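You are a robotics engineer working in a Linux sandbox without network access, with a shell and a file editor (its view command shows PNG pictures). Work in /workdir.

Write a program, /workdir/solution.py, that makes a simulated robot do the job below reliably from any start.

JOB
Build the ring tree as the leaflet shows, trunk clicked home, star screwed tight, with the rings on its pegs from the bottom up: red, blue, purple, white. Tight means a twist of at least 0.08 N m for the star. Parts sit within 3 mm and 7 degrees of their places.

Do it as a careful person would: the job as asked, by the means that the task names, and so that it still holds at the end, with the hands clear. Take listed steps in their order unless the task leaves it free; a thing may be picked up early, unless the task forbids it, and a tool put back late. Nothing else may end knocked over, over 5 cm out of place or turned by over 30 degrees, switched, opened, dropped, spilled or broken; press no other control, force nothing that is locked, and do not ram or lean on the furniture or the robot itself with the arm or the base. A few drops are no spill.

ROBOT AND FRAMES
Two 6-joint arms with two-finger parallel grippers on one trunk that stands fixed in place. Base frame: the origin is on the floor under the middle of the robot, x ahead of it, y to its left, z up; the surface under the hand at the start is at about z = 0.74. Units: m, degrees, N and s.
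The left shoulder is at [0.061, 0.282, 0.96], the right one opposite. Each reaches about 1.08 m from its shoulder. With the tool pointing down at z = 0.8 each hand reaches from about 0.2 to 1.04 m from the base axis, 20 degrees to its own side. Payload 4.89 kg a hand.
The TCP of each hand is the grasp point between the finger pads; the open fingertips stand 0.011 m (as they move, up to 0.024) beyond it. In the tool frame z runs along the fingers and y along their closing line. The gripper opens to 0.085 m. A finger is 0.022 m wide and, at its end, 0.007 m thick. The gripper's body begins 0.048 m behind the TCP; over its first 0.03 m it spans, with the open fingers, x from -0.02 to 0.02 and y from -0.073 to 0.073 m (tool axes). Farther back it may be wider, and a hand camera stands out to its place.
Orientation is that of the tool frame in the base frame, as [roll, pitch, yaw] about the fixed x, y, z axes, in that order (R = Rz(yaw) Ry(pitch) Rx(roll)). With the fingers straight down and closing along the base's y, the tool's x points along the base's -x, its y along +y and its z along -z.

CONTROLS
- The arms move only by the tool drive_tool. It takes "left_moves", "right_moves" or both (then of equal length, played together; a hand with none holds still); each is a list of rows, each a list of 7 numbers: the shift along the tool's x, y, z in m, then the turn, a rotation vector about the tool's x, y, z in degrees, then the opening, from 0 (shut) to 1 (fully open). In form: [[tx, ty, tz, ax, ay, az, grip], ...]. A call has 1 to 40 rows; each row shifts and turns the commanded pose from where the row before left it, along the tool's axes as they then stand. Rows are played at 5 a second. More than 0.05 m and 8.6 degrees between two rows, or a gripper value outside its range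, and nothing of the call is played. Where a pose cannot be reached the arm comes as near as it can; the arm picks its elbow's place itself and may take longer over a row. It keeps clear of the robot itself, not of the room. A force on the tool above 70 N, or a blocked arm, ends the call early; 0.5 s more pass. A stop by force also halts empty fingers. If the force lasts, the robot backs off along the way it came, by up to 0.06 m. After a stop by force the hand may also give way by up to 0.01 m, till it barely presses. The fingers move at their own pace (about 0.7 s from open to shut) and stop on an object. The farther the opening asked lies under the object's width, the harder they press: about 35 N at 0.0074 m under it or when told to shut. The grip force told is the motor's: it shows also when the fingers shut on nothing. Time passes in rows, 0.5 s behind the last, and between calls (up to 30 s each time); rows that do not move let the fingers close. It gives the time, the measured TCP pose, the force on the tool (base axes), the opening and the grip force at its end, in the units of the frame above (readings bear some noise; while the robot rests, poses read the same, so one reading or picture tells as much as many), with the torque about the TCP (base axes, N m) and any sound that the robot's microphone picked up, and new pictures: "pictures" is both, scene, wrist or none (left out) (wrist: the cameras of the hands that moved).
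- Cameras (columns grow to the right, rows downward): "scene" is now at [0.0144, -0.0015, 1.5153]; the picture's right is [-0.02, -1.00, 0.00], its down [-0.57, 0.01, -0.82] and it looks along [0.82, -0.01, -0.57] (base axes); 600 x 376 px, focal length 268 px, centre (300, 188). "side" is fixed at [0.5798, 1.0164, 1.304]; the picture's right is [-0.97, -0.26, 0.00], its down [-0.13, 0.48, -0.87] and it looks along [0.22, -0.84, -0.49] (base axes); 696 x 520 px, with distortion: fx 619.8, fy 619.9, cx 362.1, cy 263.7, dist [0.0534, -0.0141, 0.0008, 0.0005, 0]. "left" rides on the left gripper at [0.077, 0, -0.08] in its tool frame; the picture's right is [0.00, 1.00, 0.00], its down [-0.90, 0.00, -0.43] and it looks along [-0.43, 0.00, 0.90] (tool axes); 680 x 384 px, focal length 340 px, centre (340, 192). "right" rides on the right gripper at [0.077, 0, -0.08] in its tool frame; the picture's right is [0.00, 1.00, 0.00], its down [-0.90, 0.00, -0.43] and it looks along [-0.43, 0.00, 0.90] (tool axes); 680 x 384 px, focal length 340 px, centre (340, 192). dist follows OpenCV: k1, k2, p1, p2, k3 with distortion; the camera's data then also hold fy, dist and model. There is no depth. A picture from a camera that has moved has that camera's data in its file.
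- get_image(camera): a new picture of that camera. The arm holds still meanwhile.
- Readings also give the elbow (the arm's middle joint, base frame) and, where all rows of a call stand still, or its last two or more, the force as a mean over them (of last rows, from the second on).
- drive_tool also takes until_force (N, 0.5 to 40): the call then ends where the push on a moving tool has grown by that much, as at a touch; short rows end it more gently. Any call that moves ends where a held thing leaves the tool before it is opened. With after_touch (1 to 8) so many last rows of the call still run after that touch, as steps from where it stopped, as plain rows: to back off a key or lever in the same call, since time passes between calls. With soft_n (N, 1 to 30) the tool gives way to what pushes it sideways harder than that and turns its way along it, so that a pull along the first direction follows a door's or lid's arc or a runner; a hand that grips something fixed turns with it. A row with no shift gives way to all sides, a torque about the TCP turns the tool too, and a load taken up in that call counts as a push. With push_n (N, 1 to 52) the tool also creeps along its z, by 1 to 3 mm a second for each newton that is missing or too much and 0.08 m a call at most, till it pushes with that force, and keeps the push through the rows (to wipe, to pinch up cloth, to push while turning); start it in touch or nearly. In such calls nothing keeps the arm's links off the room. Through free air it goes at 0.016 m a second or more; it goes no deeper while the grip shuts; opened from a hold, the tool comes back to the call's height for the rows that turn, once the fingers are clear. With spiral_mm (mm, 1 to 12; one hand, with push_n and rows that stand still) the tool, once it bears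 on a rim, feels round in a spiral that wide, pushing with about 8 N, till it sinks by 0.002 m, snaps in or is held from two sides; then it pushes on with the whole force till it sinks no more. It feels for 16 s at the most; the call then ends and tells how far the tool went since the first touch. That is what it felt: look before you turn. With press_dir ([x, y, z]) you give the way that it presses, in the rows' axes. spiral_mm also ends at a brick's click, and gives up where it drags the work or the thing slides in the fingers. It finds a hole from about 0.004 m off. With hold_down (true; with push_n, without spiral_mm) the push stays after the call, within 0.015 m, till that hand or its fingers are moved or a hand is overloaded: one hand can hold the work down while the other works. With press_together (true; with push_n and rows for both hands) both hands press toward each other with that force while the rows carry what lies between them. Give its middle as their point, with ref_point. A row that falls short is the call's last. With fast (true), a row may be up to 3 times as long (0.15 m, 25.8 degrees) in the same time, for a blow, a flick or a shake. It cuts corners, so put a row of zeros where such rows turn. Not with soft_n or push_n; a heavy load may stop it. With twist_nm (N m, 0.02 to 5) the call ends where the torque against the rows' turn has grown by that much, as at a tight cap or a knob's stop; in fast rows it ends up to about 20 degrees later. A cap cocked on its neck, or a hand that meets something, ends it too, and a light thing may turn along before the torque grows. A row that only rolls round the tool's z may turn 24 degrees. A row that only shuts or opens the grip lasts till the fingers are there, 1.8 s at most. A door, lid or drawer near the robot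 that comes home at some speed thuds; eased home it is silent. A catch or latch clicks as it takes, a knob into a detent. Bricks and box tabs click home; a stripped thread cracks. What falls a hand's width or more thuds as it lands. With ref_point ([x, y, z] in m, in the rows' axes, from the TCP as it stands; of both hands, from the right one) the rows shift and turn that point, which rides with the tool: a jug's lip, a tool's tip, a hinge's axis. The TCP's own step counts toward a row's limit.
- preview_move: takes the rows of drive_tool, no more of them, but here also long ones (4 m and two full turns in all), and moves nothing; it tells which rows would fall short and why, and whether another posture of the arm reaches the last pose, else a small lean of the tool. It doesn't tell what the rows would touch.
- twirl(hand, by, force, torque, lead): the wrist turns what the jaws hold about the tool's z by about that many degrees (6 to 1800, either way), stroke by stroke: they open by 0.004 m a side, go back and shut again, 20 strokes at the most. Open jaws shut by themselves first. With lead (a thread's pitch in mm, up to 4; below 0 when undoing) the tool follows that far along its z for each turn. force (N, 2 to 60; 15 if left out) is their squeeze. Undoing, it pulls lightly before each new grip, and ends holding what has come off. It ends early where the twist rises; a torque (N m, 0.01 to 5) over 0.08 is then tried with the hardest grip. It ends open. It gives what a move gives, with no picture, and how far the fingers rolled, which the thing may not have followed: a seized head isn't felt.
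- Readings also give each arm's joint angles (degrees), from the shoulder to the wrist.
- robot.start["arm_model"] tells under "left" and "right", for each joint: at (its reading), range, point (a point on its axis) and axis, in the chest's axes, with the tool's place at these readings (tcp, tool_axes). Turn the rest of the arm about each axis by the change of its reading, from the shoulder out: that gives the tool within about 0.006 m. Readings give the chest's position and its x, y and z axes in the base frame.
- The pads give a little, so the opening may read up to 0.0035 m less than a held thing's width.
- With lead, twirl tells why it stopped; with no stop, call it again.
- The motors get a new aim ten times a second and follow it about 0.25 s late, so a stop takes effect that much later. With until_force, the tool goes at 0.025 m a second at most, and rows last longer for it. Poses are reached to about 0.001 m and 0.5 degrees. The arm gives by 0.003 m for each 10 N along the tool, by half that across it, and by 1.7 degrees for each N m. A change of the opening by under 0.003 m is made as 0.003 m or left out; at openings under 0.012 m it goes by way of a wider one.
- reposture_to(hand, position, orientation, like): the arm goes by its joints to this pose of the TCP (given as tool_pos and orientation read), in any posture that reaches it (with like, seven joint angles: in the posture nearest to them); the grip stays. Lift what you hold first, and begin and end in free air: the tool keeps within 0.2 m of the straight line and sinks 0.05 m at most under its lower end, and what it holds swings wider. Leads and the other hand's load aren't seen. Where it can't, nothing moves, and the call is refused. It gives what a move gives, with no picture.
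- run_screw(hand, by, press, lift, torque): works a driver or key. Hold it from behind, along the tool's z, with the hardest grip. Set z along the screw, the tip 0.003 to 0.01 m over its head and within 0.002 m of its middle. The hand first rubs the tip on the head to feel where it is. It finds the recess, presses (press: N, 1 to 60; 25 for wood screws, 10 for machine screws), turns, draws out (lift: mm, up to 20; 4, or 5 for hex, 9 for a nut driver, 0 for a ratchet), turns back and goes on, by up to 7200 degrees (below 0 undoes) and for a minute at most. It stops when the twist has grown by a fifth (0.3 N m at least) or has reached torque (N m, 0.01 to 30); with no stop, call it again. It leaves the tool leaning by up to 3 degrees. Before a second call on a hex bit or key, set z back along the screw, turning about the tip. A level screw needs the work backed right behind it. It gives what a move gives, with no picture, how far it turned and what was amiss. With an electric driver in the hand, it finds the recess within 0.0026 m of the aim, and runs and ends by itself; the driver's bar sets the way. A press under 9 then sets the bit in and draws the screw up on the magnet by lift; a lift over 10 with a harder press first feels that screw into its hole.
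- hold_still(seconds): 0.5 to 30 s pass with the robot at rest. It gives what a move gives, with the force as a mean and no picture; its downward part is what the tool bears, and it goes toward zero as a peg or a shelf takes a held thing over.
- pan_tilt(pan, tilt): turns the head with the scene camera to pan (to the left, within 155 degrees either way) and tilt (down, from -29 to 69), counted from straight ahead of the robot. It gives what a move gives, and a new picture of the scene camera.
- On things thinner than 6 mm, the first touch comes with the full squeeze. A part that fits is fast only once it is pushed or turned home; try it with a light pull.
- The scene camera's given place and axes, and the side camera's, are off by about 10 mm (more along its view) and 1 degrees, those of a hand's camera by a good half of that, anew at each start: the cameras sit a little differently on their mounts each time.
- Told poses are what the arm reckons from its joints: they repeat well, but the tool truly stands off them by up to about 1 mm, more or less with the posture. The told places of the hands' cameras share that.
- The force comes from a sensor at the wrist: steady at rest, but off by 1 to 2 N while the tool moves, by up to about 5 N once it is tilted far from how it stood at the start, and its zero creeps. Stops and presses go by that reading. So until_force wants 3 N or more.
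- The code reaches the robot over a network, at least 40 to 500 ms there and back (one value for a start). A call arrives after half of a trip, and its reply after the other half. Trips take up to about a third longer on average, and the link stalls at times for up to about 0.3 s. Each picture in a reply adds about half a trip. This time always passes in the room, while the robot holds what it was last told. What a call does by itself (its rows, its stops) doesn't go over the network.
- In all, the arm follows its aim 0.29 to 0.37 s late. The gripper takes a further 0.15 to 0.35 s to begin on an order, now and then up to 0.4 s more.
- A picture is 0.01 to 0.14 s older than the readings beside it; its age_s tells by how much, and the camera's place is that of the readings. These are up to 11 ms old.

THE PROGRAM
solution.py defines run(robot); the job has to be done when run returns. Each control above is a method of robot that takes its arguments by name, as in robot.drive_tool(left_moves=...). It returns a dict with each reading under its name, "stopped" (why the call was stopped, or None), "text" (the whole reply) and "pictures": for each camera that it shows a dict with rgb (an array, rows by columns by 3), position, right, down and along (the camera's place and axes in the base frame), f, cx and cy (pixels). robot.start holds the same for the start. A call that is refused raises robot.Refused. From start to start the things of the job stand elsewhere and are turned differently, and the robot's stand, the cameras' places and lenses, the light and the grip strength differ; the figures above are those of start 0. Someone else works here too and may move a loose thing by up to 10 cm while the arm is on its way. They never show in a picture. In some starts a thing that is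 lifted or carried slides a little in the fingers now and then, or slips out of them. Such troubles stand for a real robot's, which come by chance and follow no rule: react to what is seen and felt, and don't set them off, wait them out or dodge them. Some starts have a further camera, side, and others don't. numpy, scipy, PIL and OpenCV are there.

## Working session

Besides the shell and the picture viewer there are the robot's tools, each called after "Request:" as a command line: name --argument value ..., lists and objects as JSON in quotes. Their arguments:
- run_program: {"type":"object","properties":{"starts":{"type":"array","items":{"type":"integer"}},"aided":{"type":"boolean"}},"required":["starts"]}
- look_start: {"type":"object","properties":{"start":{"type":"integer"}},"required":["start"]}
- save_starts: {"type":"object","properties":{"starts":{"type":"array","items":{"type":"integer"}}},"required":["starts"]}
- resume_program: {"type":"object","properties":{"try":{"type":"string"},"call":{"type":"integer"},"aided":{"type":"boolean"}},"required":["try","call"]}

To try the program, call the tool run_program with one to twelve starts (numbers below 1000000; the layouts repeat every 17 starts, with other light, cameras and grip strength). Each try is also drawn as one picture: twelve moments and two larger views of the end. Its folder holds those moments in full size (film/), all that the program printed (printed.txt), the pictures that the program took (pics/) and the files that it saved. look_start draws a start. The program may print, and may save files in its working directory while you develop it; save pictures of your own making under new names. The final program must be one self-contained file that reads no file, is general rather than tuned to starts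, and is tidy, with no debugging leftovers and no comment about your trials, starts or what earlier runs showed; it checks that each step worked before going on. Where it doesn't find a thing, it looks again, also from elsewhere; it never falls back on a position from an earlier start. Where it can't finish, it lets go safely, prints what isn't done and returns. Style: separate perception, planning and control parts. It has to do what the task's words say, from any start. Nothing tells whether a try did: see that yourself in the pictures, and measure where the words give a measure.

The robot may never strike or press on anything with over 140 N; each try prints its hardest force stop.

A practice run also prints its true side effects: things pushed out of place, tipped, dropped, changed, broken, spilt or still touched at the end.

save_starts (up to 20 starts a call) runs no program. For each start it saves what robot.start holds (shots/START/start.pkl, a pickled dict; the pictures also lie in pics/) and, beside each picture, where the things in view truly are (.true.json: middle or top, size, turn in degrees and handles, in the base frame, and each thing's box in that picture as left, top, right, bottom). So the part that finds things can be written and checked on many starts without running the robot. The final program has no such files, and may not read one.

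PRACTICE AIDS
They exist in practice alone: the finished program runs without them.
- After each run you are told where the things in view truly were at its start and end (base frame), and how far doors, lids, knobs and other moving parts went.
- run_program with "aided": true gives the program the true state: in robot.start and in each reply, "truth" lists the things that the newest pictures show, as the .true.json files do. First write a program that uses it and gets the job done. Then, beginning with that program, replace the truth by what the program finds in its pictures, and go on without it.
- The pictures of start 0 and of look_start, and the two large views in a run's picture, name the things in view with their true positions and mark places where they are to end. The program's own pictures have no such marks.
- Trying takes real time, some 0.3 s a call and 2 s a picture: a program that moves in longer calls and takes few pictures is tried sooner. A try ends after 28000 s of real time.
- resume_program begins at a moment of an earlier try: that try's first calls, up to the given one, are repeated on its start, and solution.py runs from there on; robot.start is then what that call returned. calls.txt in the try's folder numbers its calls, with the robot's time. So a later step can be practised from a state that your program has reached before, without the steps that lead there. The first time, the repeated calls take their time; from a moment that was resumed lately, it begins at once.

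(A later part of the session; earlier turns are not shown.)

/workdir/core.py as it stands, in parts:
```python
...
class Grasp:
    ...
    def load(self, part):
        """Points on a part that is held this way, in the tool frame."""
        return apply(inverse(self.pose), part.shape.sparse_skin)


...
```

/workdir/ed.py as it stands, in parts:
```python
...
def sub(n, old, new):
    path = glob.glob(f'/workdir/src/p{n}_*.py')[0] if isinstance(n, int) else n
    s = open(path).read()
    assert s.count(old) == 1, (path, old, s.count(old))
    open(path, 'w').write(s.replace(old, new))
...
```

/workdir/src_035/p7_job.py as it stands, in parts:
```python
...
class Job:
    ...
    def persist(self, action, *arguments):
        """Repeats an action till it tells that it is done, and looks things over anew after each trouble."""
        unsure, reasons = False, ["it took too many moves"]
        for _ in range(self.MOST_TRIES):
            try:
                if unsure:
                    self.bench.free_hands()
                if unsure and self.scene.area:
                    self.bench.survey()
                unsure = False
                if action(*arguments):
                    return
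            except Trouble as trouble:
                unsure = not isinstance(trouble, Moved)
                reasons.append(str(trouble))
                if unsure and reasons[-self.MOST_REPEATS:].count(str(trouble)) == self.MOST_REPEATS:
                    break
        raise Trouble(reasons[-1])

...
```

Request:
run_program --starts '[129,130,131,132,133,134,135,136,137,138,139,140]'

```text
start 129: the program ran to its end; ended at 1405 s after 543 calls; force stops 0; side effects: none; picture: runs/038_start129/film.png
truly, at the start (base frame, m): tree base middle [0.742, 0.158, 0.765], turned -83.0 degrees; wooden bead middle [0.94, 0.108, 0.753], turned 19.0 degrees; longest bough middle [0.714, 0.447, 0.757], turned -68.0 degrees; red ring middle [0.652, -0.02, 0.745], turned -34.0 degrees; red ring middle [0.856, 0.037, 0.745], turned -50.0 degrees; wooden bead middle [0.574, -0.044, 0.753], turned 7.0 degrees; long bough middle [0.833, 0.358, 0.757], turned 92.0 degrees; blue ring middle [0.987, -0.092, 0.745], turned -81.0 degrees; blue ring middle [0.615, 0.159, 0.745], turned 177.0 degrees; wooden bead middle [0.926, -0.184, 0.753], turned -147.0 degrees; medium bough middle [0.602, 0.398, 0.757], turned 76.0 degrees; purple ring middle [0.669, 0.031, 0.745], turned 46.0 degrees; purple ring middle [0.824, -0.113, 0.745], turned -53.0 degrees; wooden bead middle [0.761, -0.129, 0.753], turned 166.0 degrees; short bough middle [0.967, 0.503, 0.757], turned 171.0 degrees; white ring middle [0.92, 0.042, 0.745], turned -126.0 degrees
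truly, at the end (base frame, m): tree base middle [0.743, 0.158, 0.765], turned -84.0 degrees; wooden bead middle [0.744, 0.158, 0.841], turned 80.0 degrees; longest bough middle [0.744, 0.157, 0.833], turned -84.0 degrees; red ring middle [0.754, 0.06, 0.833], turned -42.0 degrees; red ring middle [0.735, 0.255, 0.833], turned -44.0 degrees; wooden bead middle [0.743, 0.157, 0.879], turned 20.0 degrees; long bough middle [0.744, 0.158, 0.871], turned -174.0 degrees; blue ring middle [0.821, 0.166, 0.871], turned -15.0 degrees; blue ring middle [0.667, 0.15, 0.871], turned -179.0 degrees; wooden bead middle [0.743, 0.158, 0.955], turned -113.0 degrees; medium bough middle [0.743, 0.158, 0.909], turned -84.0 degrees; purple ring middle [0.749, 0.101, 0.909], turned 7.0 degrees; purple ring middle [0.737, 0.215, 0.909], turned -69.0 degrees; wooden bead middle [0.743, 0.158, 0.917], turned -178.0 degrees; short bough middle [0.743, 0.157, 0.947], turned -174.0 degrees; white ring middle [0.704, 0.153, 0.947], turned -113.0 degrees
The ring tree is built, its trunk clicked home and its star tight.

start 130: the program ran to its end; ended at 1551 s after 584 calls; force stops 0; side effects: none; picture: runs/038_start130/film.png
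truly, at the start (base frame, m): tree base middle [0.769, 0.014, 0.765], turned 160.0 degrees; wooden bead middle [0.623, 0.17, 0.753], turned 54.0 degrees; longest bough middle [0.807, 0.328, 0.757], turned -93.0 degrees; red ring middle [0.952, 0.136, 0.745], turned 155.0 degrees; red ring middle [0.877, -0.12, 0.745], turned 42.0 degrees; wooden bead middle [0.757, -0.215, 0.753], turned 65.0 degrees; long bough middle [0.91, 0.327, 0.757], turned 100.0 degrees; blue ring middle [0.696, -0.126, 0.745], turned 42.0 degrees; blue ring middle [0.914, -0.212, 0.745], turned -96.0 degrees; wooden bead middle [0.589, 0.068, 0.753], turned -71.0 degrees; medium bough middle [0.612, 0.314, 0.757], turned -89.0 degrees; purple ring middle [0.925, 0.038, 0.745], turned 83.0 degrees; purple ring middle [0.834, -0.297, 0.745], turned -4.0 degrees; wooden bead middle [0.643, 0.014, 0.753], turned -11.0 degrees; short bough middle [0.909, 0.187, 0.757], turned 5.0 degrees; white ring middle [0.735, 0.178, 0.745], turned -121.0 degrees
truly, at the end (base frame, m): tree base middle [0.754, 0.048, 0.765], turned 160.0 degrees; wooden bead middle [0.755, 0.048, 0.879], turned 49.0 degrees; longest bough middle [0.754, 0.048, 0.833], turned 71.0 degrees; red ring middle [0.722, -0.044, 0.833], turned -179.0 degrees; red ring middle [0.787, 0.14, 0.833], turned 52.0 degrees; wooden bead middle [0.754, 0.048, 0.917], turned 73.0 degrees; long bough middle [0.754, 0.048, 0.871], turned 161.0 degrees; blue ring middle [0.681, 0.074, 0.871], turned 54.0 degrees; blue ring middle [0.829, 0.023, 0.871], turned -78.0 degrees; wooden bead middle [0.754, 0.048, 0.841], turned -74.0 degrees; medium bough middle [0.754, 0.048, 0.909], turned -110.0 degrees; purple ring middle [0.733, -0.006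, 0.909], turned 168.0 degrees; purple ring middle [0.774, 0.103, 0.909], turned 56.0 degrees; wooden bead middle [0.753, 0.048, 0.803], turned -9.0 degrees; short bough middle [0.754, 0.048, 0.947], turned -20.0 degrees; white ring middle [0.791, 0.035, 0.947], turned -125.0 degrees
The ring tree is built, its trunk clicked home and its star tight.

start 131: the program ran to its end; ended at 1652 s after 629 calls; force stops 0; side effects: none; picture: runs/038_start131/film.png
truly, at the start (base frame, m): tree base middle [0.904, 0.14, 0.765], turned 29.0 degrees; wooden bead middle [0.581, 0.016, 0.753], turned -122.0 degrees; longest bough middle [0.752, 0.508, 0.757], turned -124.0 degrees; red ring middle [0.717, -0.09, 0.745], turned 98.0 degrees; red ring middle [0.863, 0.004, 0.745], turned -156.0 degrees; wooden bead middle [0.685, 0.188, 0.753], turned 167.0 degrees; long bough middle [0.88, 0.408, 0.757], turned 100.0 degrees; blue ring middle [0.798, -0.266, 0.745], turned 77.0 degrees; blue ring middle [0.808, -0.005, 0.745], turned -148.0 degrees; wooden bead middle [0.71, -0.149, 0.753], turned -127.0 degrees; medium bough middle [0.717, 0.318, 0.757], turned 38.0 degrees; purple ring middle [1.005, -0.11, 0.745], turned 161.0 degrees; purple ring middle [0.708, -0.246, 0.745], turned 53.0 degrees; wooden bead middle [0.569, 0.202, 0.753], turned -110.0 degrees; short bough middle [0.966, 0.423, 0.757], turned 73.0 degrees; white ring middle [0.955, -0.101, 0.745], turned 162.0 degrees
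truly, at the end (base frame, m): tree base middle [0.808, 0.171, 0.765], turned 29.0 degrees; wooden bead middle [0.808, 0.17, 0.917], turned -128.0 degrees; longest bough middle [0.808, 0.171, 0.833], turned -151.0 degrees; red ring middle [0.721, 0.124, 0.833], turned 119.0 degrees; red ring middle [0.893, 0.218, 0.833], turned 179.0 degrees; wooden bead middle [0.807, 0.171, 0.803], turned 163.0 degrees; long bough middle [0.808, 0.172, 0.871], turned -61.0 degrees; blue ring middle [0.846, 0.104, 0.871], turned 132.0 degrees; blue ring middle [0.771, 0.24, 0.871], turned -135.0 degrees; wooden bead middle [0.808, 0.171, 0.955], turned -122.0 degrees; medium bough middle [0.808, 0.171, 0.909], turned 29.0 degrees; purple ring middle [0.757, 0.143, 0.909], turned 174.0 degrees; purple ring middle [0.859, 0.198, 0.909], turned 117.0 degrees; wooden bead middle [0.808, 0.172, 0.879], turned -116.0 degrees; short bough middle [0.808, 0.171, 0.947], turned -62.0 degrees; white ring middle [0.79, 0.203, 0.947], turned 133.0 degrees
The ring tree is built, its trunk clicked home and its star tight.

start 132: the program ran to its end; ended at 1383 s after 584 calls; force stops 0; side effects: none; picture: runs/038_start132/film.png
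truly, at the start (base frame, m): tree base middle [0.8, 0.28, 0.765], turned 5.0 degrees; wooden bead middle [0.954, 0.106, 0.753], turned -68.0 degrees; longest bough middle [0.758, 0.579, 0.757], turned -89.0 degrees; red ring middle [0.763, 0.401, 0.745], turned -130.0 degrees; red ring middle [0.633, 0.086, 0.745], turned 164.0 degrees; wooden bead middle [0.692, -0.062, 0.753], turned -41.0 degrees; long bough middle [0.911, 0.506, 0.757], turned -12.0 degrees; blue ring middle [0.672, -0.175, 0.745], turned 28.0 degrees; blue ring middle [0.869, 0.067, 0.745], turned 23.0 degrees; wooden bead middle [0.579, -0.065, 0.753], turned 114.0 degrees; medium bough middle [0.648, 0.53, 0.757], turned -93.0 degrees; purple ring middle [0.973, 0.196, 0.745], turned 35.0 degrees; purple ring middle [0.724, -0.129, 0.745], turned -33.0 degrees; wooden bead middle [0.915, 0.228, 0.753], turned 59.0 degrees; short bough middle [0.955, 0.339, 0.757], turned -51.0 degrees; white ring middle [0.631, 0.254, 0.745], turned -81.0 degrees
truly, at the end (base frame, m): tree base middle [0.801, 0.28, 0.765], turned 3.0 degrees; wooden bead middle [0.8, 0.28, 0.841], turned -99.0 degrees; longest bough middle [0.8, 0.28, 0.833], turned 93.0 degrees; red ring middle [0.795, 0.378, 0.833], turned -132.0 degrees; red ring middle [0.805, 0.183, 0.833], turned 168.0 degrees; wooden bead middle [0.8, 0.279, 0.917], turned -8.0 degrees; long bough middle [0.8, 0.28, 0.871], turned 3.0 degrees; blue ring middle [0.877, 0.283, 0.871], turned 31.0 degrees; blue ring middle [0.722, 0.276, 0.871], turned 2.0 degrees; wooden bead middle [0.801, 0.28, 0.955], turned 33.0 degrees; medium bough middle [0.801, 0.279, 0.909], turned 93.0 degrees; purple ring middle [0.797, 0.336, 0.909], turned 18.0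 degrees; purple ring middle [0.804, 0.222, 0.909], turned -56.0 degrees; wooden bead middle [0.8, 0.28, 0.803], turned 49.0 degrees; short bough middle [0.801, 0.279, 0.947], turned 3.0 degrees; white ring middle [0.839, 0.281, 0.947], turned -86.0 degrees
The ring tree is built, its trunk clicked home and its star tight.

start 133: the program ran to its end; ended at 1719 s after 609 calls; force stops 0; side effects: none; picture: runs/038_start133/film.png
truly, at the start (base frame, m): tree base middle [0.902, 0.104, 0.765], turned 87.0 degrees; wooden bead middle [0.608, 0.118, 0.753], turned 69.0 degrees; longest bough middle [0.766, 0.423, 0.757], turned 95.0 degrees; red ring middle [0.704, -0.231, 0.745], turned 69.0 degrees; red ring middle [0.883, -0.247, 0.745], turned 60.0 degrees; wooden bead middle [0.8, 0.257, 0.753], turned 29.0 degrees; long bough middle [0.938, 0.311, 0.757], turned -108.0 degrees; blue ring middle [0.702, 0.048, 0.745], turned 22.0 degrees; blue ring middle [0.824, -0.115, 0.745], turned -152.0 degrees; wooden bead middle [0.723, -0.154, 0.753], turned 110.0 degrees; medium bough middle [0.623, 0.271, 0.757], turned 84.0 degrees; purple ring middle [0.724, 0.1, 0.745], turned 81.0 degrees; purple ring middle [0.96, -0.087, 0.745], turned -12.0 degrees; wooden bead middle [0.658, 0.103, 0.753], turned 2.0 degrees; short bough middle [0.845, 0.358, 0.757], turned -74.0 degrees; white ring middle [0.798, 0.019, 0.745], turned 80.0 degrees
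truly, at the end (base frame, m): tree base middle [0.802, 0.144, 0.765], turned 86.0 degrees; wooden bead middle [0.801, 0.144, 0.879], turned 54.0 degrees; longest bough middle [0.801, 0.145, 0.833], turned -94.0 degrees; red ring middle [0.807, 0.243, 0.833], turned 94.0 degrees; red ring middle [0.795, 0.047, 0.833], turned 86.0 degrees; wooden bead middle [0.801, 0.145, 0.803], turned 55.0 degrees; long bough middle [0.802, 0.145, 0.871], turned 177.0 degrees; blue ring middle [0.725, 0.148, 0.871], turned 19.0 degrees; blue ring middle [0.879, 0.14, 0.871], turned -169.0 degrees; wooden bead middle [0.801, 0.144, 0.917], turned 118.0 degrees; medium bough middle [0.802, 0.144, 0.909], turned -94.0 degrees; purple ring middle [0.798, 0.086, 0.909], turned 26.0 degrees; purple ring middle [0.805, 0.201, 0.909], turned -92.0 degrees; wooden bead middle [0.802, 0.144, 0.841], turned 16.0 degrees; short bough middle [0.802, 0.144, 0.947], turned -4.0 degrees; white ring middle [0.839, 0.14, 0.947], turned 34.0 degrees
The ring tree is built, its trunk clicked home and its star tight.

start 134: the program ran to its end; ended at 1273 s after 526 calls; force stops 0; side effects: none; picture: runs/038_start134/film.png
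truly, at the start (base frame, m): tree base middle [0.84, 0.214, 0.765], turned 168.0 degrees; wooden bead middle [0.818, 0.358, 0.753], turned 23.0 degrees; longest bough middle [0.787, 0.576, 0.757], turned -112.0 degrees; red ring middle [0.993, 0.261, 0.745], turned -171.0 degrees; red ring middle [0.861, 0.079, 0.745], turned 133.0 degrees; wooden bead middle [0.629, 0.111, 0.753], turned 49.0 degrees; long bough middle [1.031, 0.57, 0.757], turned -45.0 degrees; blue ring middle [0.797, -0.258, 0.745], turned -146.0 degrees; blue ring middle [0.698, 0.12, 0.745], turned 146.0 degrees; wooden bead middle [0.796, 0.063, 0.753], turned 152.0 degrees; medium bough middle [0.607, 0.397, 0.757], turned 71.0 degrees; purple ring middle [0.624, 0.058, 0.745], turned 6.0 degrees; purple ring middle [0.901, -0.069, 0.745], turned 154.0 degrees; wooden bead middle [0.965, 0.003, 0.753], turned -127.0 degrees; short bough middle [0.953, 0.353, 0.757], turned -173.0 degrees; white ring middle [0.662, 0.287, 0.745], turned -6.0 degrees
truly, at the end (base frame, m): tree base middle [0.84, 0.214, 0.765], turned 168.0 degrees; wooden bead middle [0.84, 0.215, 0.803], turned 7.0 degrees; longest bough middle [0.84, 0.214, 0.833], turned 78.0 degrees; red ring middle [0.821, 0.118, 0.833], turned -139.0 degrees; red ring middle [0.861, 0.31, 0.833], turned 59.0 degrees; wooden bead middle [0.839, 0.214, 0.879], turned 54.0 degrees; long bough middle [0.84, 0.214, 0.871], turned -12.0 degrees; blue ring middle [0.917, 0.199, 0.871], turned -81.0 degrees; blue ring middle [0.765, 0.23, 0.871], turned 149.0 degrees; wooden bead middle [0.84, 0.214, 0.841], turned 148.0 degrees; medium bough middle [0.84, 0.213, 0.909], turned -102.0 degrees; purple ring middle [0.827, 0.157, 0.909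], turned 68.0 degrees; purple ring middle [0.853, 0.27, 0.909], turned 111.0 degrees; wooden bead middle [0.84, 0.214, 0.917], turned -106.0 degrees; short bough middle [0.84, 0.214, 0.947], turned 168.0 degrees; white ring middle [0.878, 0.206, 0.947], turned -13.0 degrees
The ring tree is built, its trunk clicked home and its star tight.

start 135: the program ran to its end; ended at 1315 s after 520 calls; force stops 0; side effects: none; picture: runs/038_start135/film.png
truly, at the start (base frame, m): tree base middle [0.847, 0.301, 0.765], turned -92.0 degrees; wooden bead middle [0.97, 0.324, 0.753], turned 69.0 degrees; longest bough middle [0.763, 0.554, 0.757], turned -77.0 degrees; red ring middle [0.675, 0.151, 0.745], turned -115.0 degrees; red ring middle [0.952, 0.183, 0.745], turned 62.0 degrees; wooden bead middle [0.731, 0.183, 0.753], turned -135.0 degrees; long bough middle [0.966, 0.542, 0.757], turned -112.0 degrees; blue ring middle [0.848, 0.03, 0.745], turned -102.0 degrees; blue ring middle [0.883, 0.08, 0.745], turned 106.0 degrees; wooden bead middle [0.633, -0.023, 0.753], turned -4.0 degrees; medium bough middle [0.654, 0.6, 0.757], turned -75.0 degrees; purple ring middle [0.994, 0.256, 0.745], turned 82.0 degrees; purple ring middle [0.637, 0.062, 0.745], turned -7.0 degrees; wooden bead middle [0.889, 0.192, 0.753], turned -24.0 degrees; short bough middle [0.85, 0.631, 0.757], turned -79.0 degrees; white ring middle [0.625, 0.197, 0.745], turned -23.0 degrees
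truly, at the end (base frame, m): tree base middle [0.847, 0.301, 0.765], turned -92.0 degrees; wooden bead middle [0.847, 0.301, 0.879], turned 132.0 degrees; longest bough middle [0.847, 0.301, 0.833], turned 88.0 degrees; red ring middle [0.843, 0.203, 0.833], turned -117.0 degrees; red ring middle [0.85, 0.399, 0.833], turned 57.0 degrees; wooden bead middle [0.847, 0.301, 0.841], turned -137.0 degrees; long bough middle [0.847, 0.301, 0.871], turned 178.0 degrees; blue ring middle [0.926, 0.299, 0.871], turned -62.0 degrees; blue ring middle [0.77, 0.304, 0.871], turned 120.0 degrees; wooden bead middle [0.846, 0.302, 0.917], turned 21.0 degrees; medium bough middle [0.847, 0.301, 0.909], turned 88.0 degrees; purple ring middle [0.85, 0.357, 0.909], turned 64.0 degrees; purple ring middle [0.846, 0.244, 0.909], turned -61.0 degrees; wooden bead middle [0.846, 0.302, 0.803], turned -21.0 degrees; short bough middle [0.848, 0.301, 0.947], turned 177.0 degrees; white ring middle [0.811, 0.302, 0.947], turned -2.0 degrees
The ring tree is built, its trunk clicked home and its star tight.

start 136: the program ran to its end; ended at 1857 s after 724 calls; force stops 0; side effects: none; picture: runs/038_start136/film.png
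truly, at the start (base frame, m): tree base middle [0.78, 0.178, 0.765], turned -85.0 degrees; wooden bead middle [0.911, 0.078, 0.753], turned -81.0 degrees; longest bough middle [0.747, 0.473, 0.757], turned 63.0 degrees; red ring middle [0.845, -0.06, 0.745], turned 49.0 degrees; red ring middle [0.834, 0.014, 0.745], turned -19.0 degrees; wooden bead middle [0.741, -0.111, 0.753], turned -74.0 degrees; long bough middle [0.94, 0.244, 0.757], turned 62.0 degrees; blue ring middle [0.649, 0.047, 0.745], turned 132.0 degrees; blue ring middle [0.923, -0.11, 0.745], turned -24.0 degrees; wooden bead middle [0.657, 0.146, 0.753], turned 13.0 degrees; medium bough middle [0.607, 0.441, 0.757], turned -108.0 degrees; purple ring middle [0.593, 0.113, 0.745], turned 79.0 degrees; purple ring middle [0.701, -0.312, 0.745], turned -128.0 degrees; wooden bead middle [0.751, -0.041, 0.753], turned 137.0 degrees; short bough middle [0.892, 0.45, 0.757], turned 104.0 degrees; white ring middle [0.805, -0.112, 0.745], turned -6.0 degrees
truly, at the end (base frame, m): tree base middle [0.78, 0.178, 0.765], turned -85.0 degrees; wooden bead middle [0.78, 0.178, 0.841], turned -110.0 degrees; longest bough middle [0.781, 0.179, 0.833], turned -85.0 degrees; red ring middle [0.79, 0.082, 0.833], turned 55.0 degrees; red ring middle [0.772, 0.276, 0.833], turned -75.0 degrees; wooden bead middle [0.78, 0.178, 0.917], turned -53.0 degrees; long bough middle [0.78, 0.178, 0.871], turned 5.0 degrees; blue ring middle [0.702, 0.171, 0.871], turned 137.0 degrees; blue ring middle [0.857, 0.185, 0.871], turned 2.0 degrees; wooden bead middle [0.78, 0.178, 0.803], turned 32.0 degrees; medium bough middle [0.781, 0.179, 0.909], turned 94.0 degrees; purple ring middle [0.786, 0.121, 0.909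], turned 33.0 degrees; purple ring middle [0.778, 0.236, 0.909], turned -112.0 degrees; wooden bead middle [0.78, 0.178, 0.879], turned 149.0 degrees; short bough middle [0.78, 0.179, 0.947], turned -175.0 degrees; white ring middle [0.743, 0.175, 0.947], turned 15.0 degrees
The ring tree is built, its trunk clicked home and its star tight.

start 137: the program ran to its end; ended at 1465 s after 558 calls; force stops 0; side effects: none; picture: runs/038_start137/film.png
truly, at the start (base frame, m): tree base middle [0.764, 0.247, 0.765], turned 28.0 degrees; wooden bead middle [0.631, -0.054, 0.753], turned 154.0 degrees; longest bough middle [0.919, 0.395, 0.757], turned 77.0 degrees; red ring middle [0.881, 0.032, 0.745], turned -42.0 degrees; red ring middle [0.737, -0.129, 0.745], turned 146.0 degrees; wooden bead middle [0.905, 0.23, 0.753], turned -74.0 degrees; long bough middle [0.719, 0.548, 0.757], turned -9.0 degrees; blue ring middle [0.63, -0.171, 0.745], turned 123.0 degrees; blue ring middle [0.716, 0.044, 0.745], turned 167.0 degrees; wooden bead middle [0.942, 0.004, 0.753], turned 174.0 degrees; medium bough middle [0.553, 0.351, 0.757], turned -101.0 degrees; purple ring middle [0.747, -0.005, 0.745], turned 109.0 degrees; purple ring middle [0.749, -0.061, 0.745], turned -1.0 degrees; wooden bead middle [0.632, 0.106, 0.753], turned 52.0 degrees; short bough middle [0.726, 0.433, 0.757], turned 64.0 degrees; white ring middle [0.563, 0.228, 0.745], turned -35.0 degrees
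truly, at the end (base frame, m): tree base middle [0.765, 0.247, 0.765], turned 28.0 degrees; wooden bead middle [0.764, 0.247, 0.917], turned 180.0 degrees; longest bough middle [0.765, 0.247, 0.833], turned 117.0 degrees; red ring middle [0.721, 0.334, 0.833], turned -76.0 degrees; red ring middle [0.81, 0.16, 0.833], turned 179.0 degrees; wooden bead middle [0.764, 0.246, 0.803], turned -33.0 degrees; long bough middle [0.765, 0.247, 0.871], turned 27.0 degrees; blue ring middle [0.835, 0.282, 0.871], turned 150.0 degrees; blue ring middle [0.696, 0.211, 0.871], turned 156.0 degrees; wooden bead middle [0.764, 0.247, 0.879], turned -155.0 degrees; medium bough middle [0.765, 0.248, 0.909], turned 118.0 degrees; purple ring middle [0.792, 0.197, 0.909], turned 93.0 degrees; purple ring middle [0.739, 0.299, 0.909], turned -3.0 degrees; wooden bead middle [0.765, 0.246, 0.841], turned 67.0 degrees; short bough middle [0.765, 0.247, 0.947], turned 28.0 degrees; white ring middle [0.799, 0.265, 0.947], turned -23.0 degrees
The ring tree is built, its trunk clicked home and its star tight.

start 138: the program ran to its end; ended at 1500 s after 574 calls; force stops 0; side effects: none; picture: runs/038_start138/film.png
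truly, at the start (base frame, m): tree base middle [0.876, 0.196, 0.765], turned -117.0 degrees; wooden bead middle [0.642, 0.171, 0.753], turned 175.0 degrees; longest bough middle [0.7, 0.49, 0.757], turned -90.0 degrees; red ring middle [0.614, 0.045, 0.745], turned -154.0 degrees; red ring middle [0.587, 0.115, 0.745], turned -27.0 degrees; wooden bead middle [0.957, -0.035, 0.753], turned 109.0 degrees; long bough middle [0.898, 0.408, 0.757], turned -99.0 degrees; blue ring middle [0.809, -0.256, 0.745], turned -111.0 degrees; blue ring middle [0.691, 0.233, 0.745], turned 69.0 degrees; wooden bead middle [0.716, 0.004, 0.753], turned -118.0 degrees; medium bough middle [0.597, 0.549, 0.757], turned -45.0 degrees; purple ring middle [0.635, -0.126, 0.745], turned -36.0 degrees; purple ring middle [0.535, -0.196, 0.745], turned 4.0 degrees; wooden bead middle [0.697, 0.085, 0.753], turned -153.0 degrees; short bough middle [0.797, 0.399, 0.757], turned 76.0 degrees; white ring middle [0.918, 0.068, 0.745], turned 14.0 degrees
truly, at the end (base frame, m): tree base middle [0.826, 0.228, 0.765], turned -117.0 degrees; wooden bead middle [0.826, 0.228, 0.841], turned -175.0 degrees; longest bough middle [0.826, 0.228, 0.833], turned -117.0 degrees; red ring middle [0.782, 0.142, 0.833], turned -146.0 degrees; red ring middle [0.871, 0.316, 0.833], turned -8.0 degrees; wooden bead middle [0.826, 0.229, 0.917], turned 122.0 degrees; long bough middle [0.826, 0.229, 0.871], turned -27.0 degrees; blue ring middle [0.895, 0.194, 0.871], turned -25.0 degrees; blue ring middle [0.757, 0.263, 0.871], turned 93.0 degrees; wooden bead middle [0.827, 0.229, 0.879], turned -98.0 degrees; medium bough middle [0.826, 0.228, 0.909], turned 60.0 degrees; purple ring middle [0.797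, 0.178, 0.909], turned 31.0 degrees; purple ring middle [0.853, 0.278, 0.909], turned 77.0 degrees; wooden bead middle [0.826, 0.229, 0.803], turned -132.0 degrees; short bough middle [0.826, 0.228, 0.947], turned 153.0 degrees; white ring middle [0.794, 0.245, 0.947], turned 3.0 degrees
The ring tree is built, its trunk clicked home and its star tight.

start 139: the program ran to its end; ended at 1273 s after 514 calls; force stops 0; side effects: none; picture: runs/038_start139/film.png
truly, at the start (base frame, m): tree base middle [0.848, 0.237, 0.765], turned 137.0 degrees; wooden bead middle [0.715, 0.023, 0.753], turned -99.0 degrees; longest bough middle [0.63, 0.535, 0.757], turned 35.0 degrees; red ring middle [0.94, 0.02, 0.745], turned -104.0 degrees; red ring middle [0.697, 0.141, 0.745], turned -33.0 degrees; wooden bead middle [0.649, -0.155, 0.753], turned -52.0 degrees; long bough middle [0.793, 0.456, 0.757], turned -95.0 degrees; blue ring middle [0.81, -0.008, 0.745], turned -134.0 degrees; blue ring middle [0.917, 0.093, 0.745], turned 143.0 degrees; wooden bead middle [0.52, 0.127, 0.753], turned -24.0 degrees; medium bough middle [0.636, 0.312, 0.757], turned 104.0 degrees; purple ring middle [0.76, -0.07, 0.745], turned 60.0 degrees; purple ring middle [0.816, 0.102, 0.745], turned 122.0 degrees; wooden bead middle [0.793, 0.046, 0.753], turned -139.0 degrees; short bough middle [0.906, 0.552, 0.757], turned -60.0 degrees; white ring middle [0.708, 0.188, 0.745], turned 151.0 degrees
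truly, at the end (base frame, m): tree base middle [0.848, 0.237, 0.765], turned 137.0 degrees; wooden bead middle [0.847, 0.237, 0.841], turned -88.0 degrees; longest bough middle [0.847, 0.237, 0.833], turned 46.0 degrees; red ring middle [0.781, 0.166, 0.833], turned -104.0 degrees; red ring middle [0.914, 0.308, 0.833], turned -75.0 degrees; wooden bead middle [0.849, 0.237, 0.955], turned -25.0 degrees; long bough middle [0.848, 0.237, 0.871], turned 136.0 degrees; blue ring middle [0.904, 0.184, 0.871], turned -133.0 degrees; blue ring middle [0.791, 0.291, 0.871], turned 135.0 degrees; wooden bead middle [0.847, 0.237, 0.879], turned -7.0 degrees; medium bough middle [0.848, 0.237, 0.909], turned -133.0 degrees; purple ring middle [0.887, 0.279, 0.909], turned 107.0 degrees; purple ring middle [0.808, 0.195, 0.909], turned 169.0 degrees; wooden bead middle [0.847, 0.237, 0.803], turned -123.0 degrees; short bough middle [0.848, 0.237, 0.947], turned -44.0 degrees; white ring middle [0.875, 0.211, 0.947], turned 125.0 degrees
The ring tree is built, its trunk clicked home and its star tight.

start 140: the program ran to its end; ended at 1303 s after 543 calls; force stops 0; side effects: none; picture: runs/038_start140/film.png
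truly, at the start (base frame, m): tree base middle [0.723, 0.181, 0.765], turned 136.0 degrees; wooden bead middle [0.74, -0.099, 0.753], turned -78.0 degrees; longest bough middle [0.687, 0.444, 0.757], turned -87.0 degrees; red ring middle [0.749, 0.003, 0.745], turned -75.0 degrees; red ring middle [0.836, 0.011, 0.745], turned 29.0 degrees; wooden bead middle [0.66, -0.089, 0.753], turned -126.0 degrees; long bough middle [0.917, 0.48, 0.757], turned 90.0 degrees; blue ring middle [0.887, 0.03, 0.745], turned 130.0 degrees; blue ring middle [0.948, -0.081, 0.745], turned 17.0 degrees; wooden bead middle [0.909, -0.2, 0.753], turned -102.0 degrees; medium bough middle [0.565, 0.189, 0.757], turned 105.0 degrees; purple ring middle [0.585, 0.073, 0.745], turned 87.0 degrees; purple ring middle [0.671, -0.25, 0.745], turned -160.0 degrees; wooden bead middle [0.592, -0.119, 0.753], turned 82.0 degrees; short bough middle [0.784, 0.466, 0.757], turned -82.0 degrees; white ring middle [0.923, 0.143, 0.745], turned 175.0 degrees
truly, at the end (base frame, m): tree base middle [0.723, 0.181, 0.765], turned 135.0 degrees; wooden bead middle [0.723, 0.18, 0.841], turned -61.0 degrees; longest bough middle [0.723, 0.182, 0.833], turned -134.0 degrees; red ring middle [0.791, 0.252, 0.833], turned -58.0 degrees; red ring middle [0.655, 0.112, 0.833], turned 45.0 degrees; wooden bead middle [0.722, 0.181, 0.803], turned -113.0 degrees; long bough middle [0.723, 0.181, 0.871], turned 136.0 degrees; blue ring middle [0.668, 0.235, 0.871], turned 114.0 degrees; blue ring middle [0.781, 0.128, 0.871], turned 61.0 degrees; wooden bead middle [0.723, 0.181, 0.955], turned -106.0 degrees; medium bough middle [0.723, 0.182, 0.909], turned 46.0 degrees; purple ring middle [0.684,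 0.14, 0.909], turned 118.0 degrees; purple ring middle [0.763, 0.224, 0.909], turned -84.0 degrees; wooden bead middle [0.722, 0.181, 0.879], turned 94.0 degrees; short bough middle [0.723, 0.181, 0.947], turned 136.0 degrees; white ring middle [0.696, 0.207, 0.947], turned -124.0 degrees
The ring tree is built, its trunk clicked home and its star tight.
```

```bash
cd /workdir && ls runs/038_start129 runs/038_start129/film; ls runs/038_start129/pics | tail -8; tail -12 runs/038_start129/calls.txt | cut -c1-260; cat runs/038_start129/printed.txt
```

```text
runs/038_start129:
calls.txt
film
film.png
pics
printed.txt
solution.py

runs/038_start129/film:
00_0s.png
01_44s.png
02_92s.png
03_153s.png
04_233s.png
05_331s.png
06_419s.png
07_597s.png
08_825s.png
09_1024s.png
10_1208s.png
11_1405s.png
514_left.json
514_left.png
593_left.json
593_left.png
595_left.json
595_left.png
597_left.json
597_left.png
532 1384.7 s drive_tool
533 1386.0 s drive_tool
534 1387.1 s drive_tool
535 1389.1 s drive_tool
536 1391.3 s drive_tool
537 1393.2 s drive_tool
538 1393.4 s get_image
539 1395.3 s drive_tool
540 1395.5 s get_image
541 1399.5 s drive_tool
542 1399.7 s get_image
543 1404.7 s drive_tool
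The ring tree is built, its trunk clicked home and its star tight.
```

```bash
cd /workdir && cat > endviews.py <<'EOF'
import sys,glob,json,cv2,numpy as np
tiles=[]
for d in sorted(glob.glob('runs/%s_*'%sys.argv[1]),key=lambda d:int(d.split('start')[1])):
    P=sorted(glob.glob(d+'/pics/*.png'),key=lambda p:int(p.split('/')[-1].split('_')[0]))[-3:]
    row=[]
    for p in P[:int(sys.argv[2])]:
        im=cv2.imread(p); j=json.load(open(p[:-4]+'.json'))
        if j['down'][2]>0: im=im[::-1,::-1]
        row.append(np.ascontiguousarray(im[0:330,210:470]))
    t=np.hstack(row); cv2.putText(t,d.split('start')[1],(4,20),0,0.7,(0,0,255),2); tiles.append(t)
n=int(sys.argv[3])
while len(tiles)%n: tiles.append(tiles[0]*0)
cv2.imwrite('v/end_%s.png'%sys.argv[1],np.vstack([np.hstack(tiles[i:i+n]) for i in range(0,len(tiles),n)]))
EOF
python3 endviews.py 038 2 3
```

```text
(no output)
```

View /workdir/v/end_038.png

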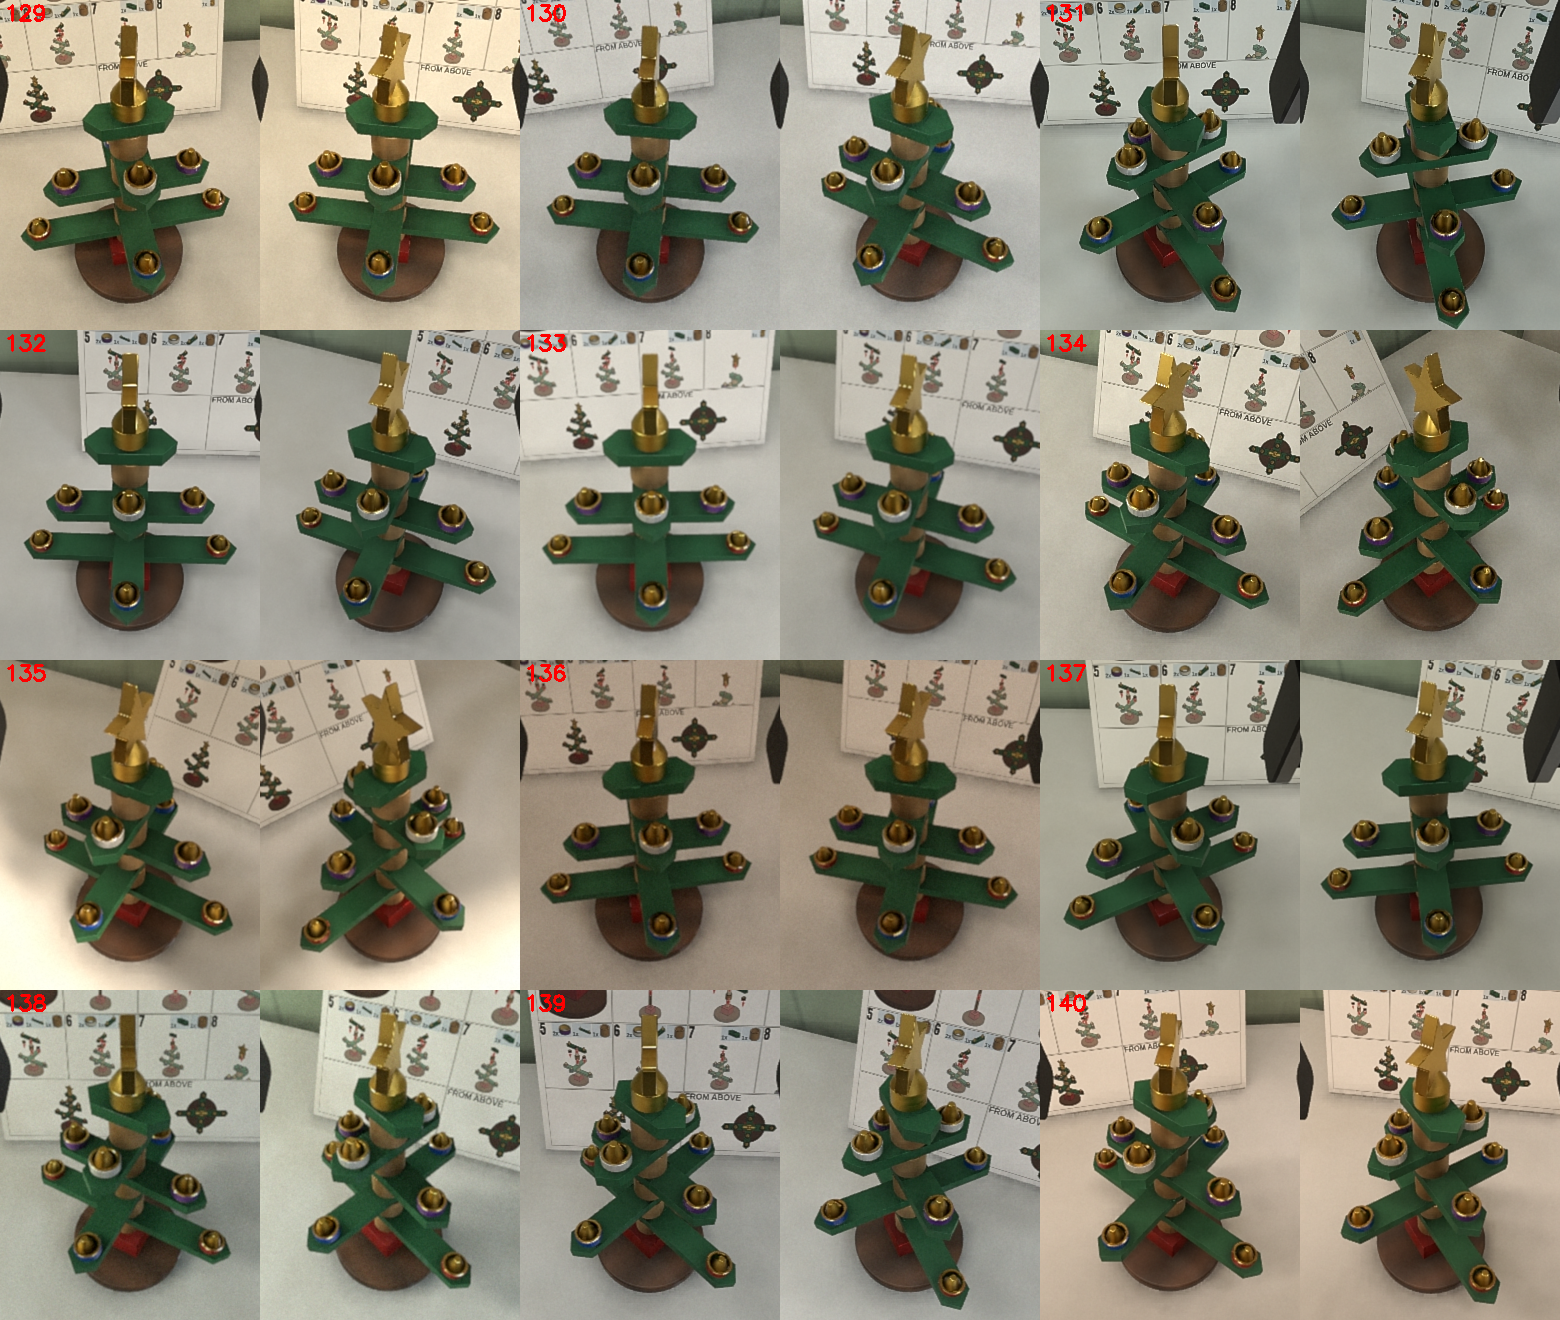

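View /workdir/runs/038_start136/film.png

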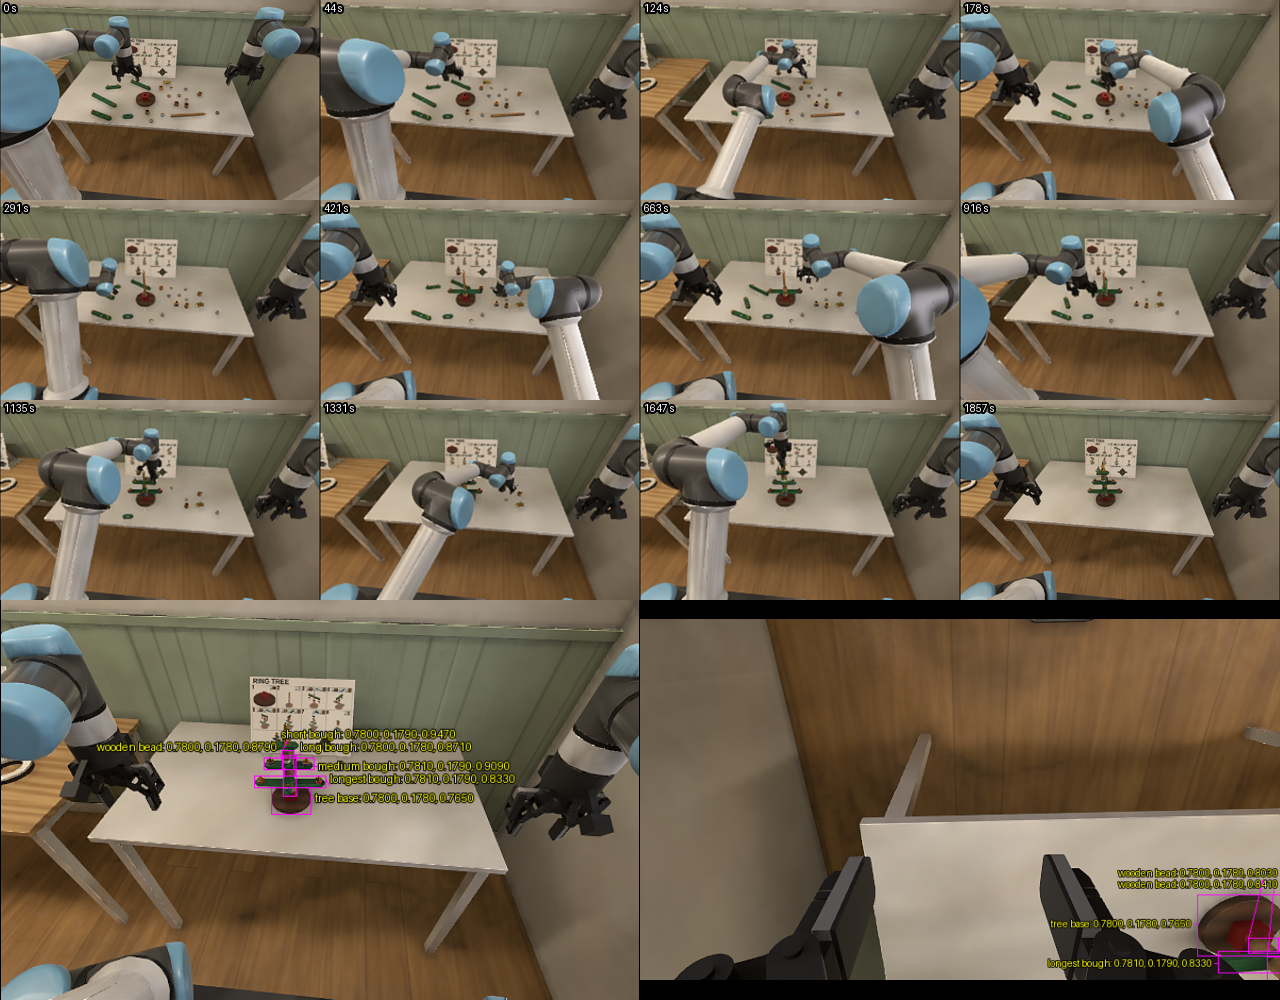

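```bash
cd /workdir && cp solution.py solution_038.py && rm -rf src_038 && cp -r src src_038 && ls runs/038_start136/pics | wc -l; python3 - <<'EOF'
import glob,cv2,numpy as np
T=[]
for d in sorted(glob.glob('runs/038_*')):
    im=cv2.imread(sorted(glob.glob(d+'/film/11_*'))[0]); im=cv2.resize(im,(480,300)); cv2.putText(im,d[-3:],(4,20),0,0.7,(0,0,255),2); T.append(im)
cv2.imwrite('v/last_038.png',np.vstack([np.hstack(T[i:i+3]) for i in range(0,12,3)]))
EOF
```

```text
432
```

View /workdir/v/last_038.png

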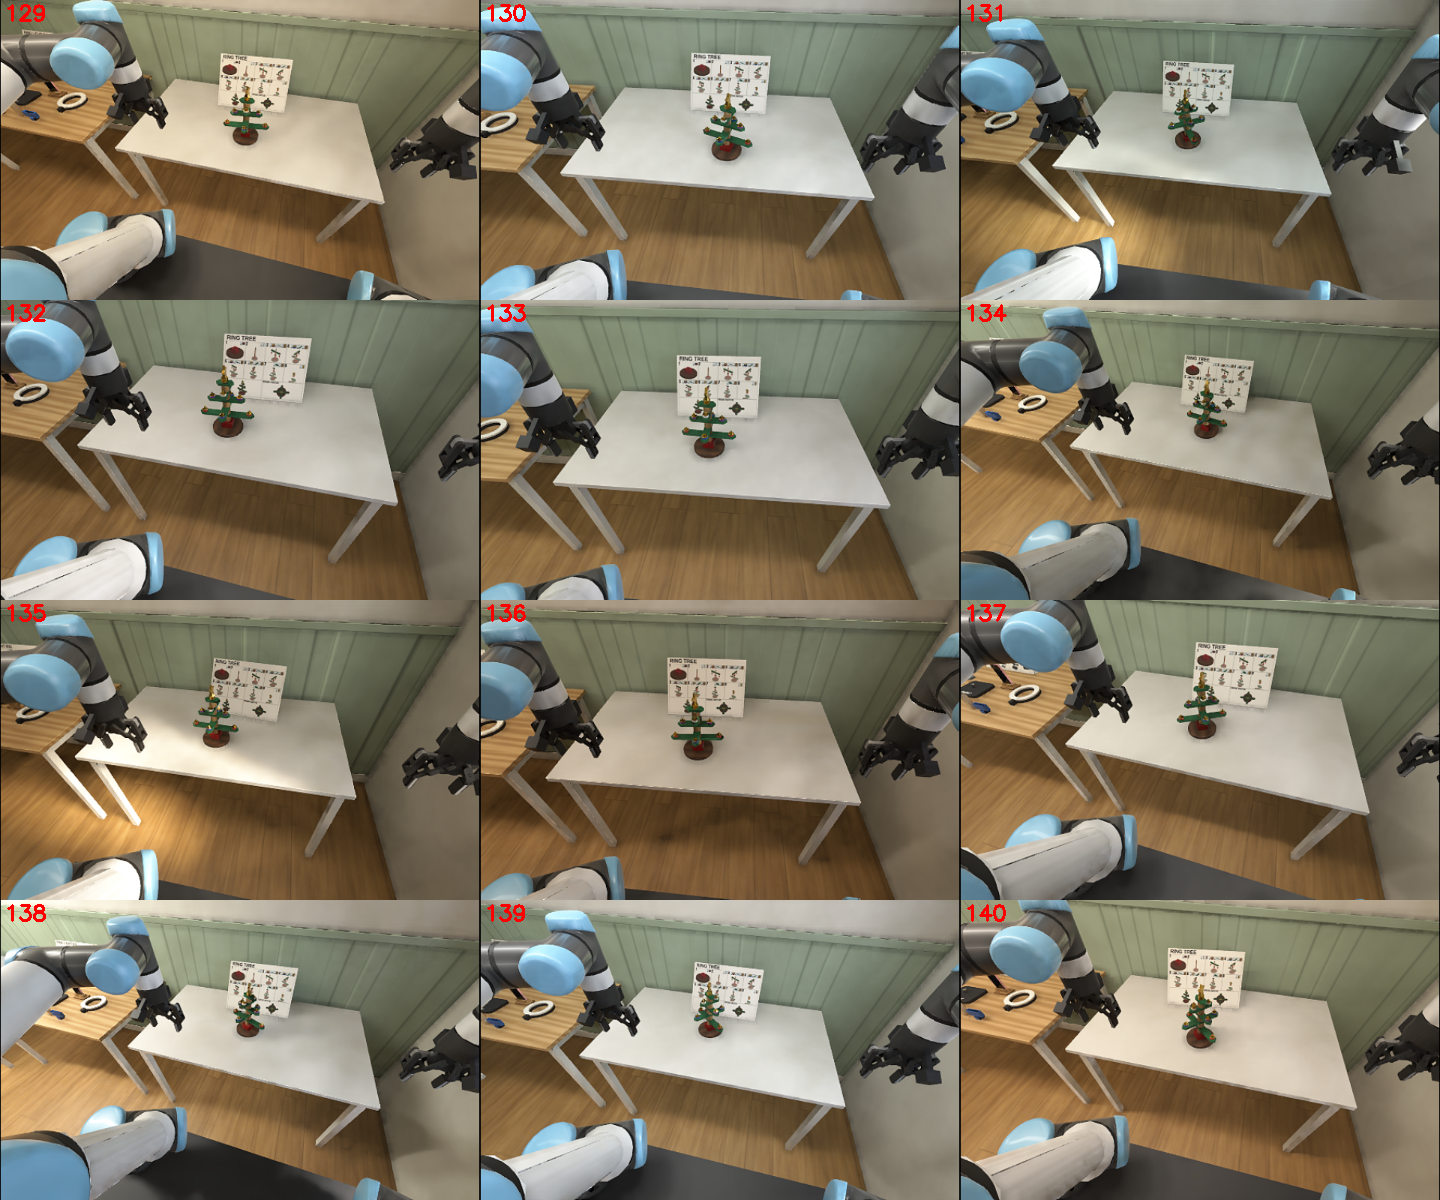

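```bash
cd /workdir && cat > /tmp/e2.py <<'EOF'
from ed import *
sub('/workdir/src/p7_job.py',"""                reasons.append(str(trouble))
""","""                reasons.append(str(trouble))
                print(f"Setback: {trouble}.")
""")
EOF
PYTHONPATH=. python3 /tmp/e2.py && ./build.sh && diff solution.py solution_038.py; awk 'length>120' solution.py; python3 -c "import solution"
```

```text
2708d2707
<                 print(f"Setback: {trouble}.")
```

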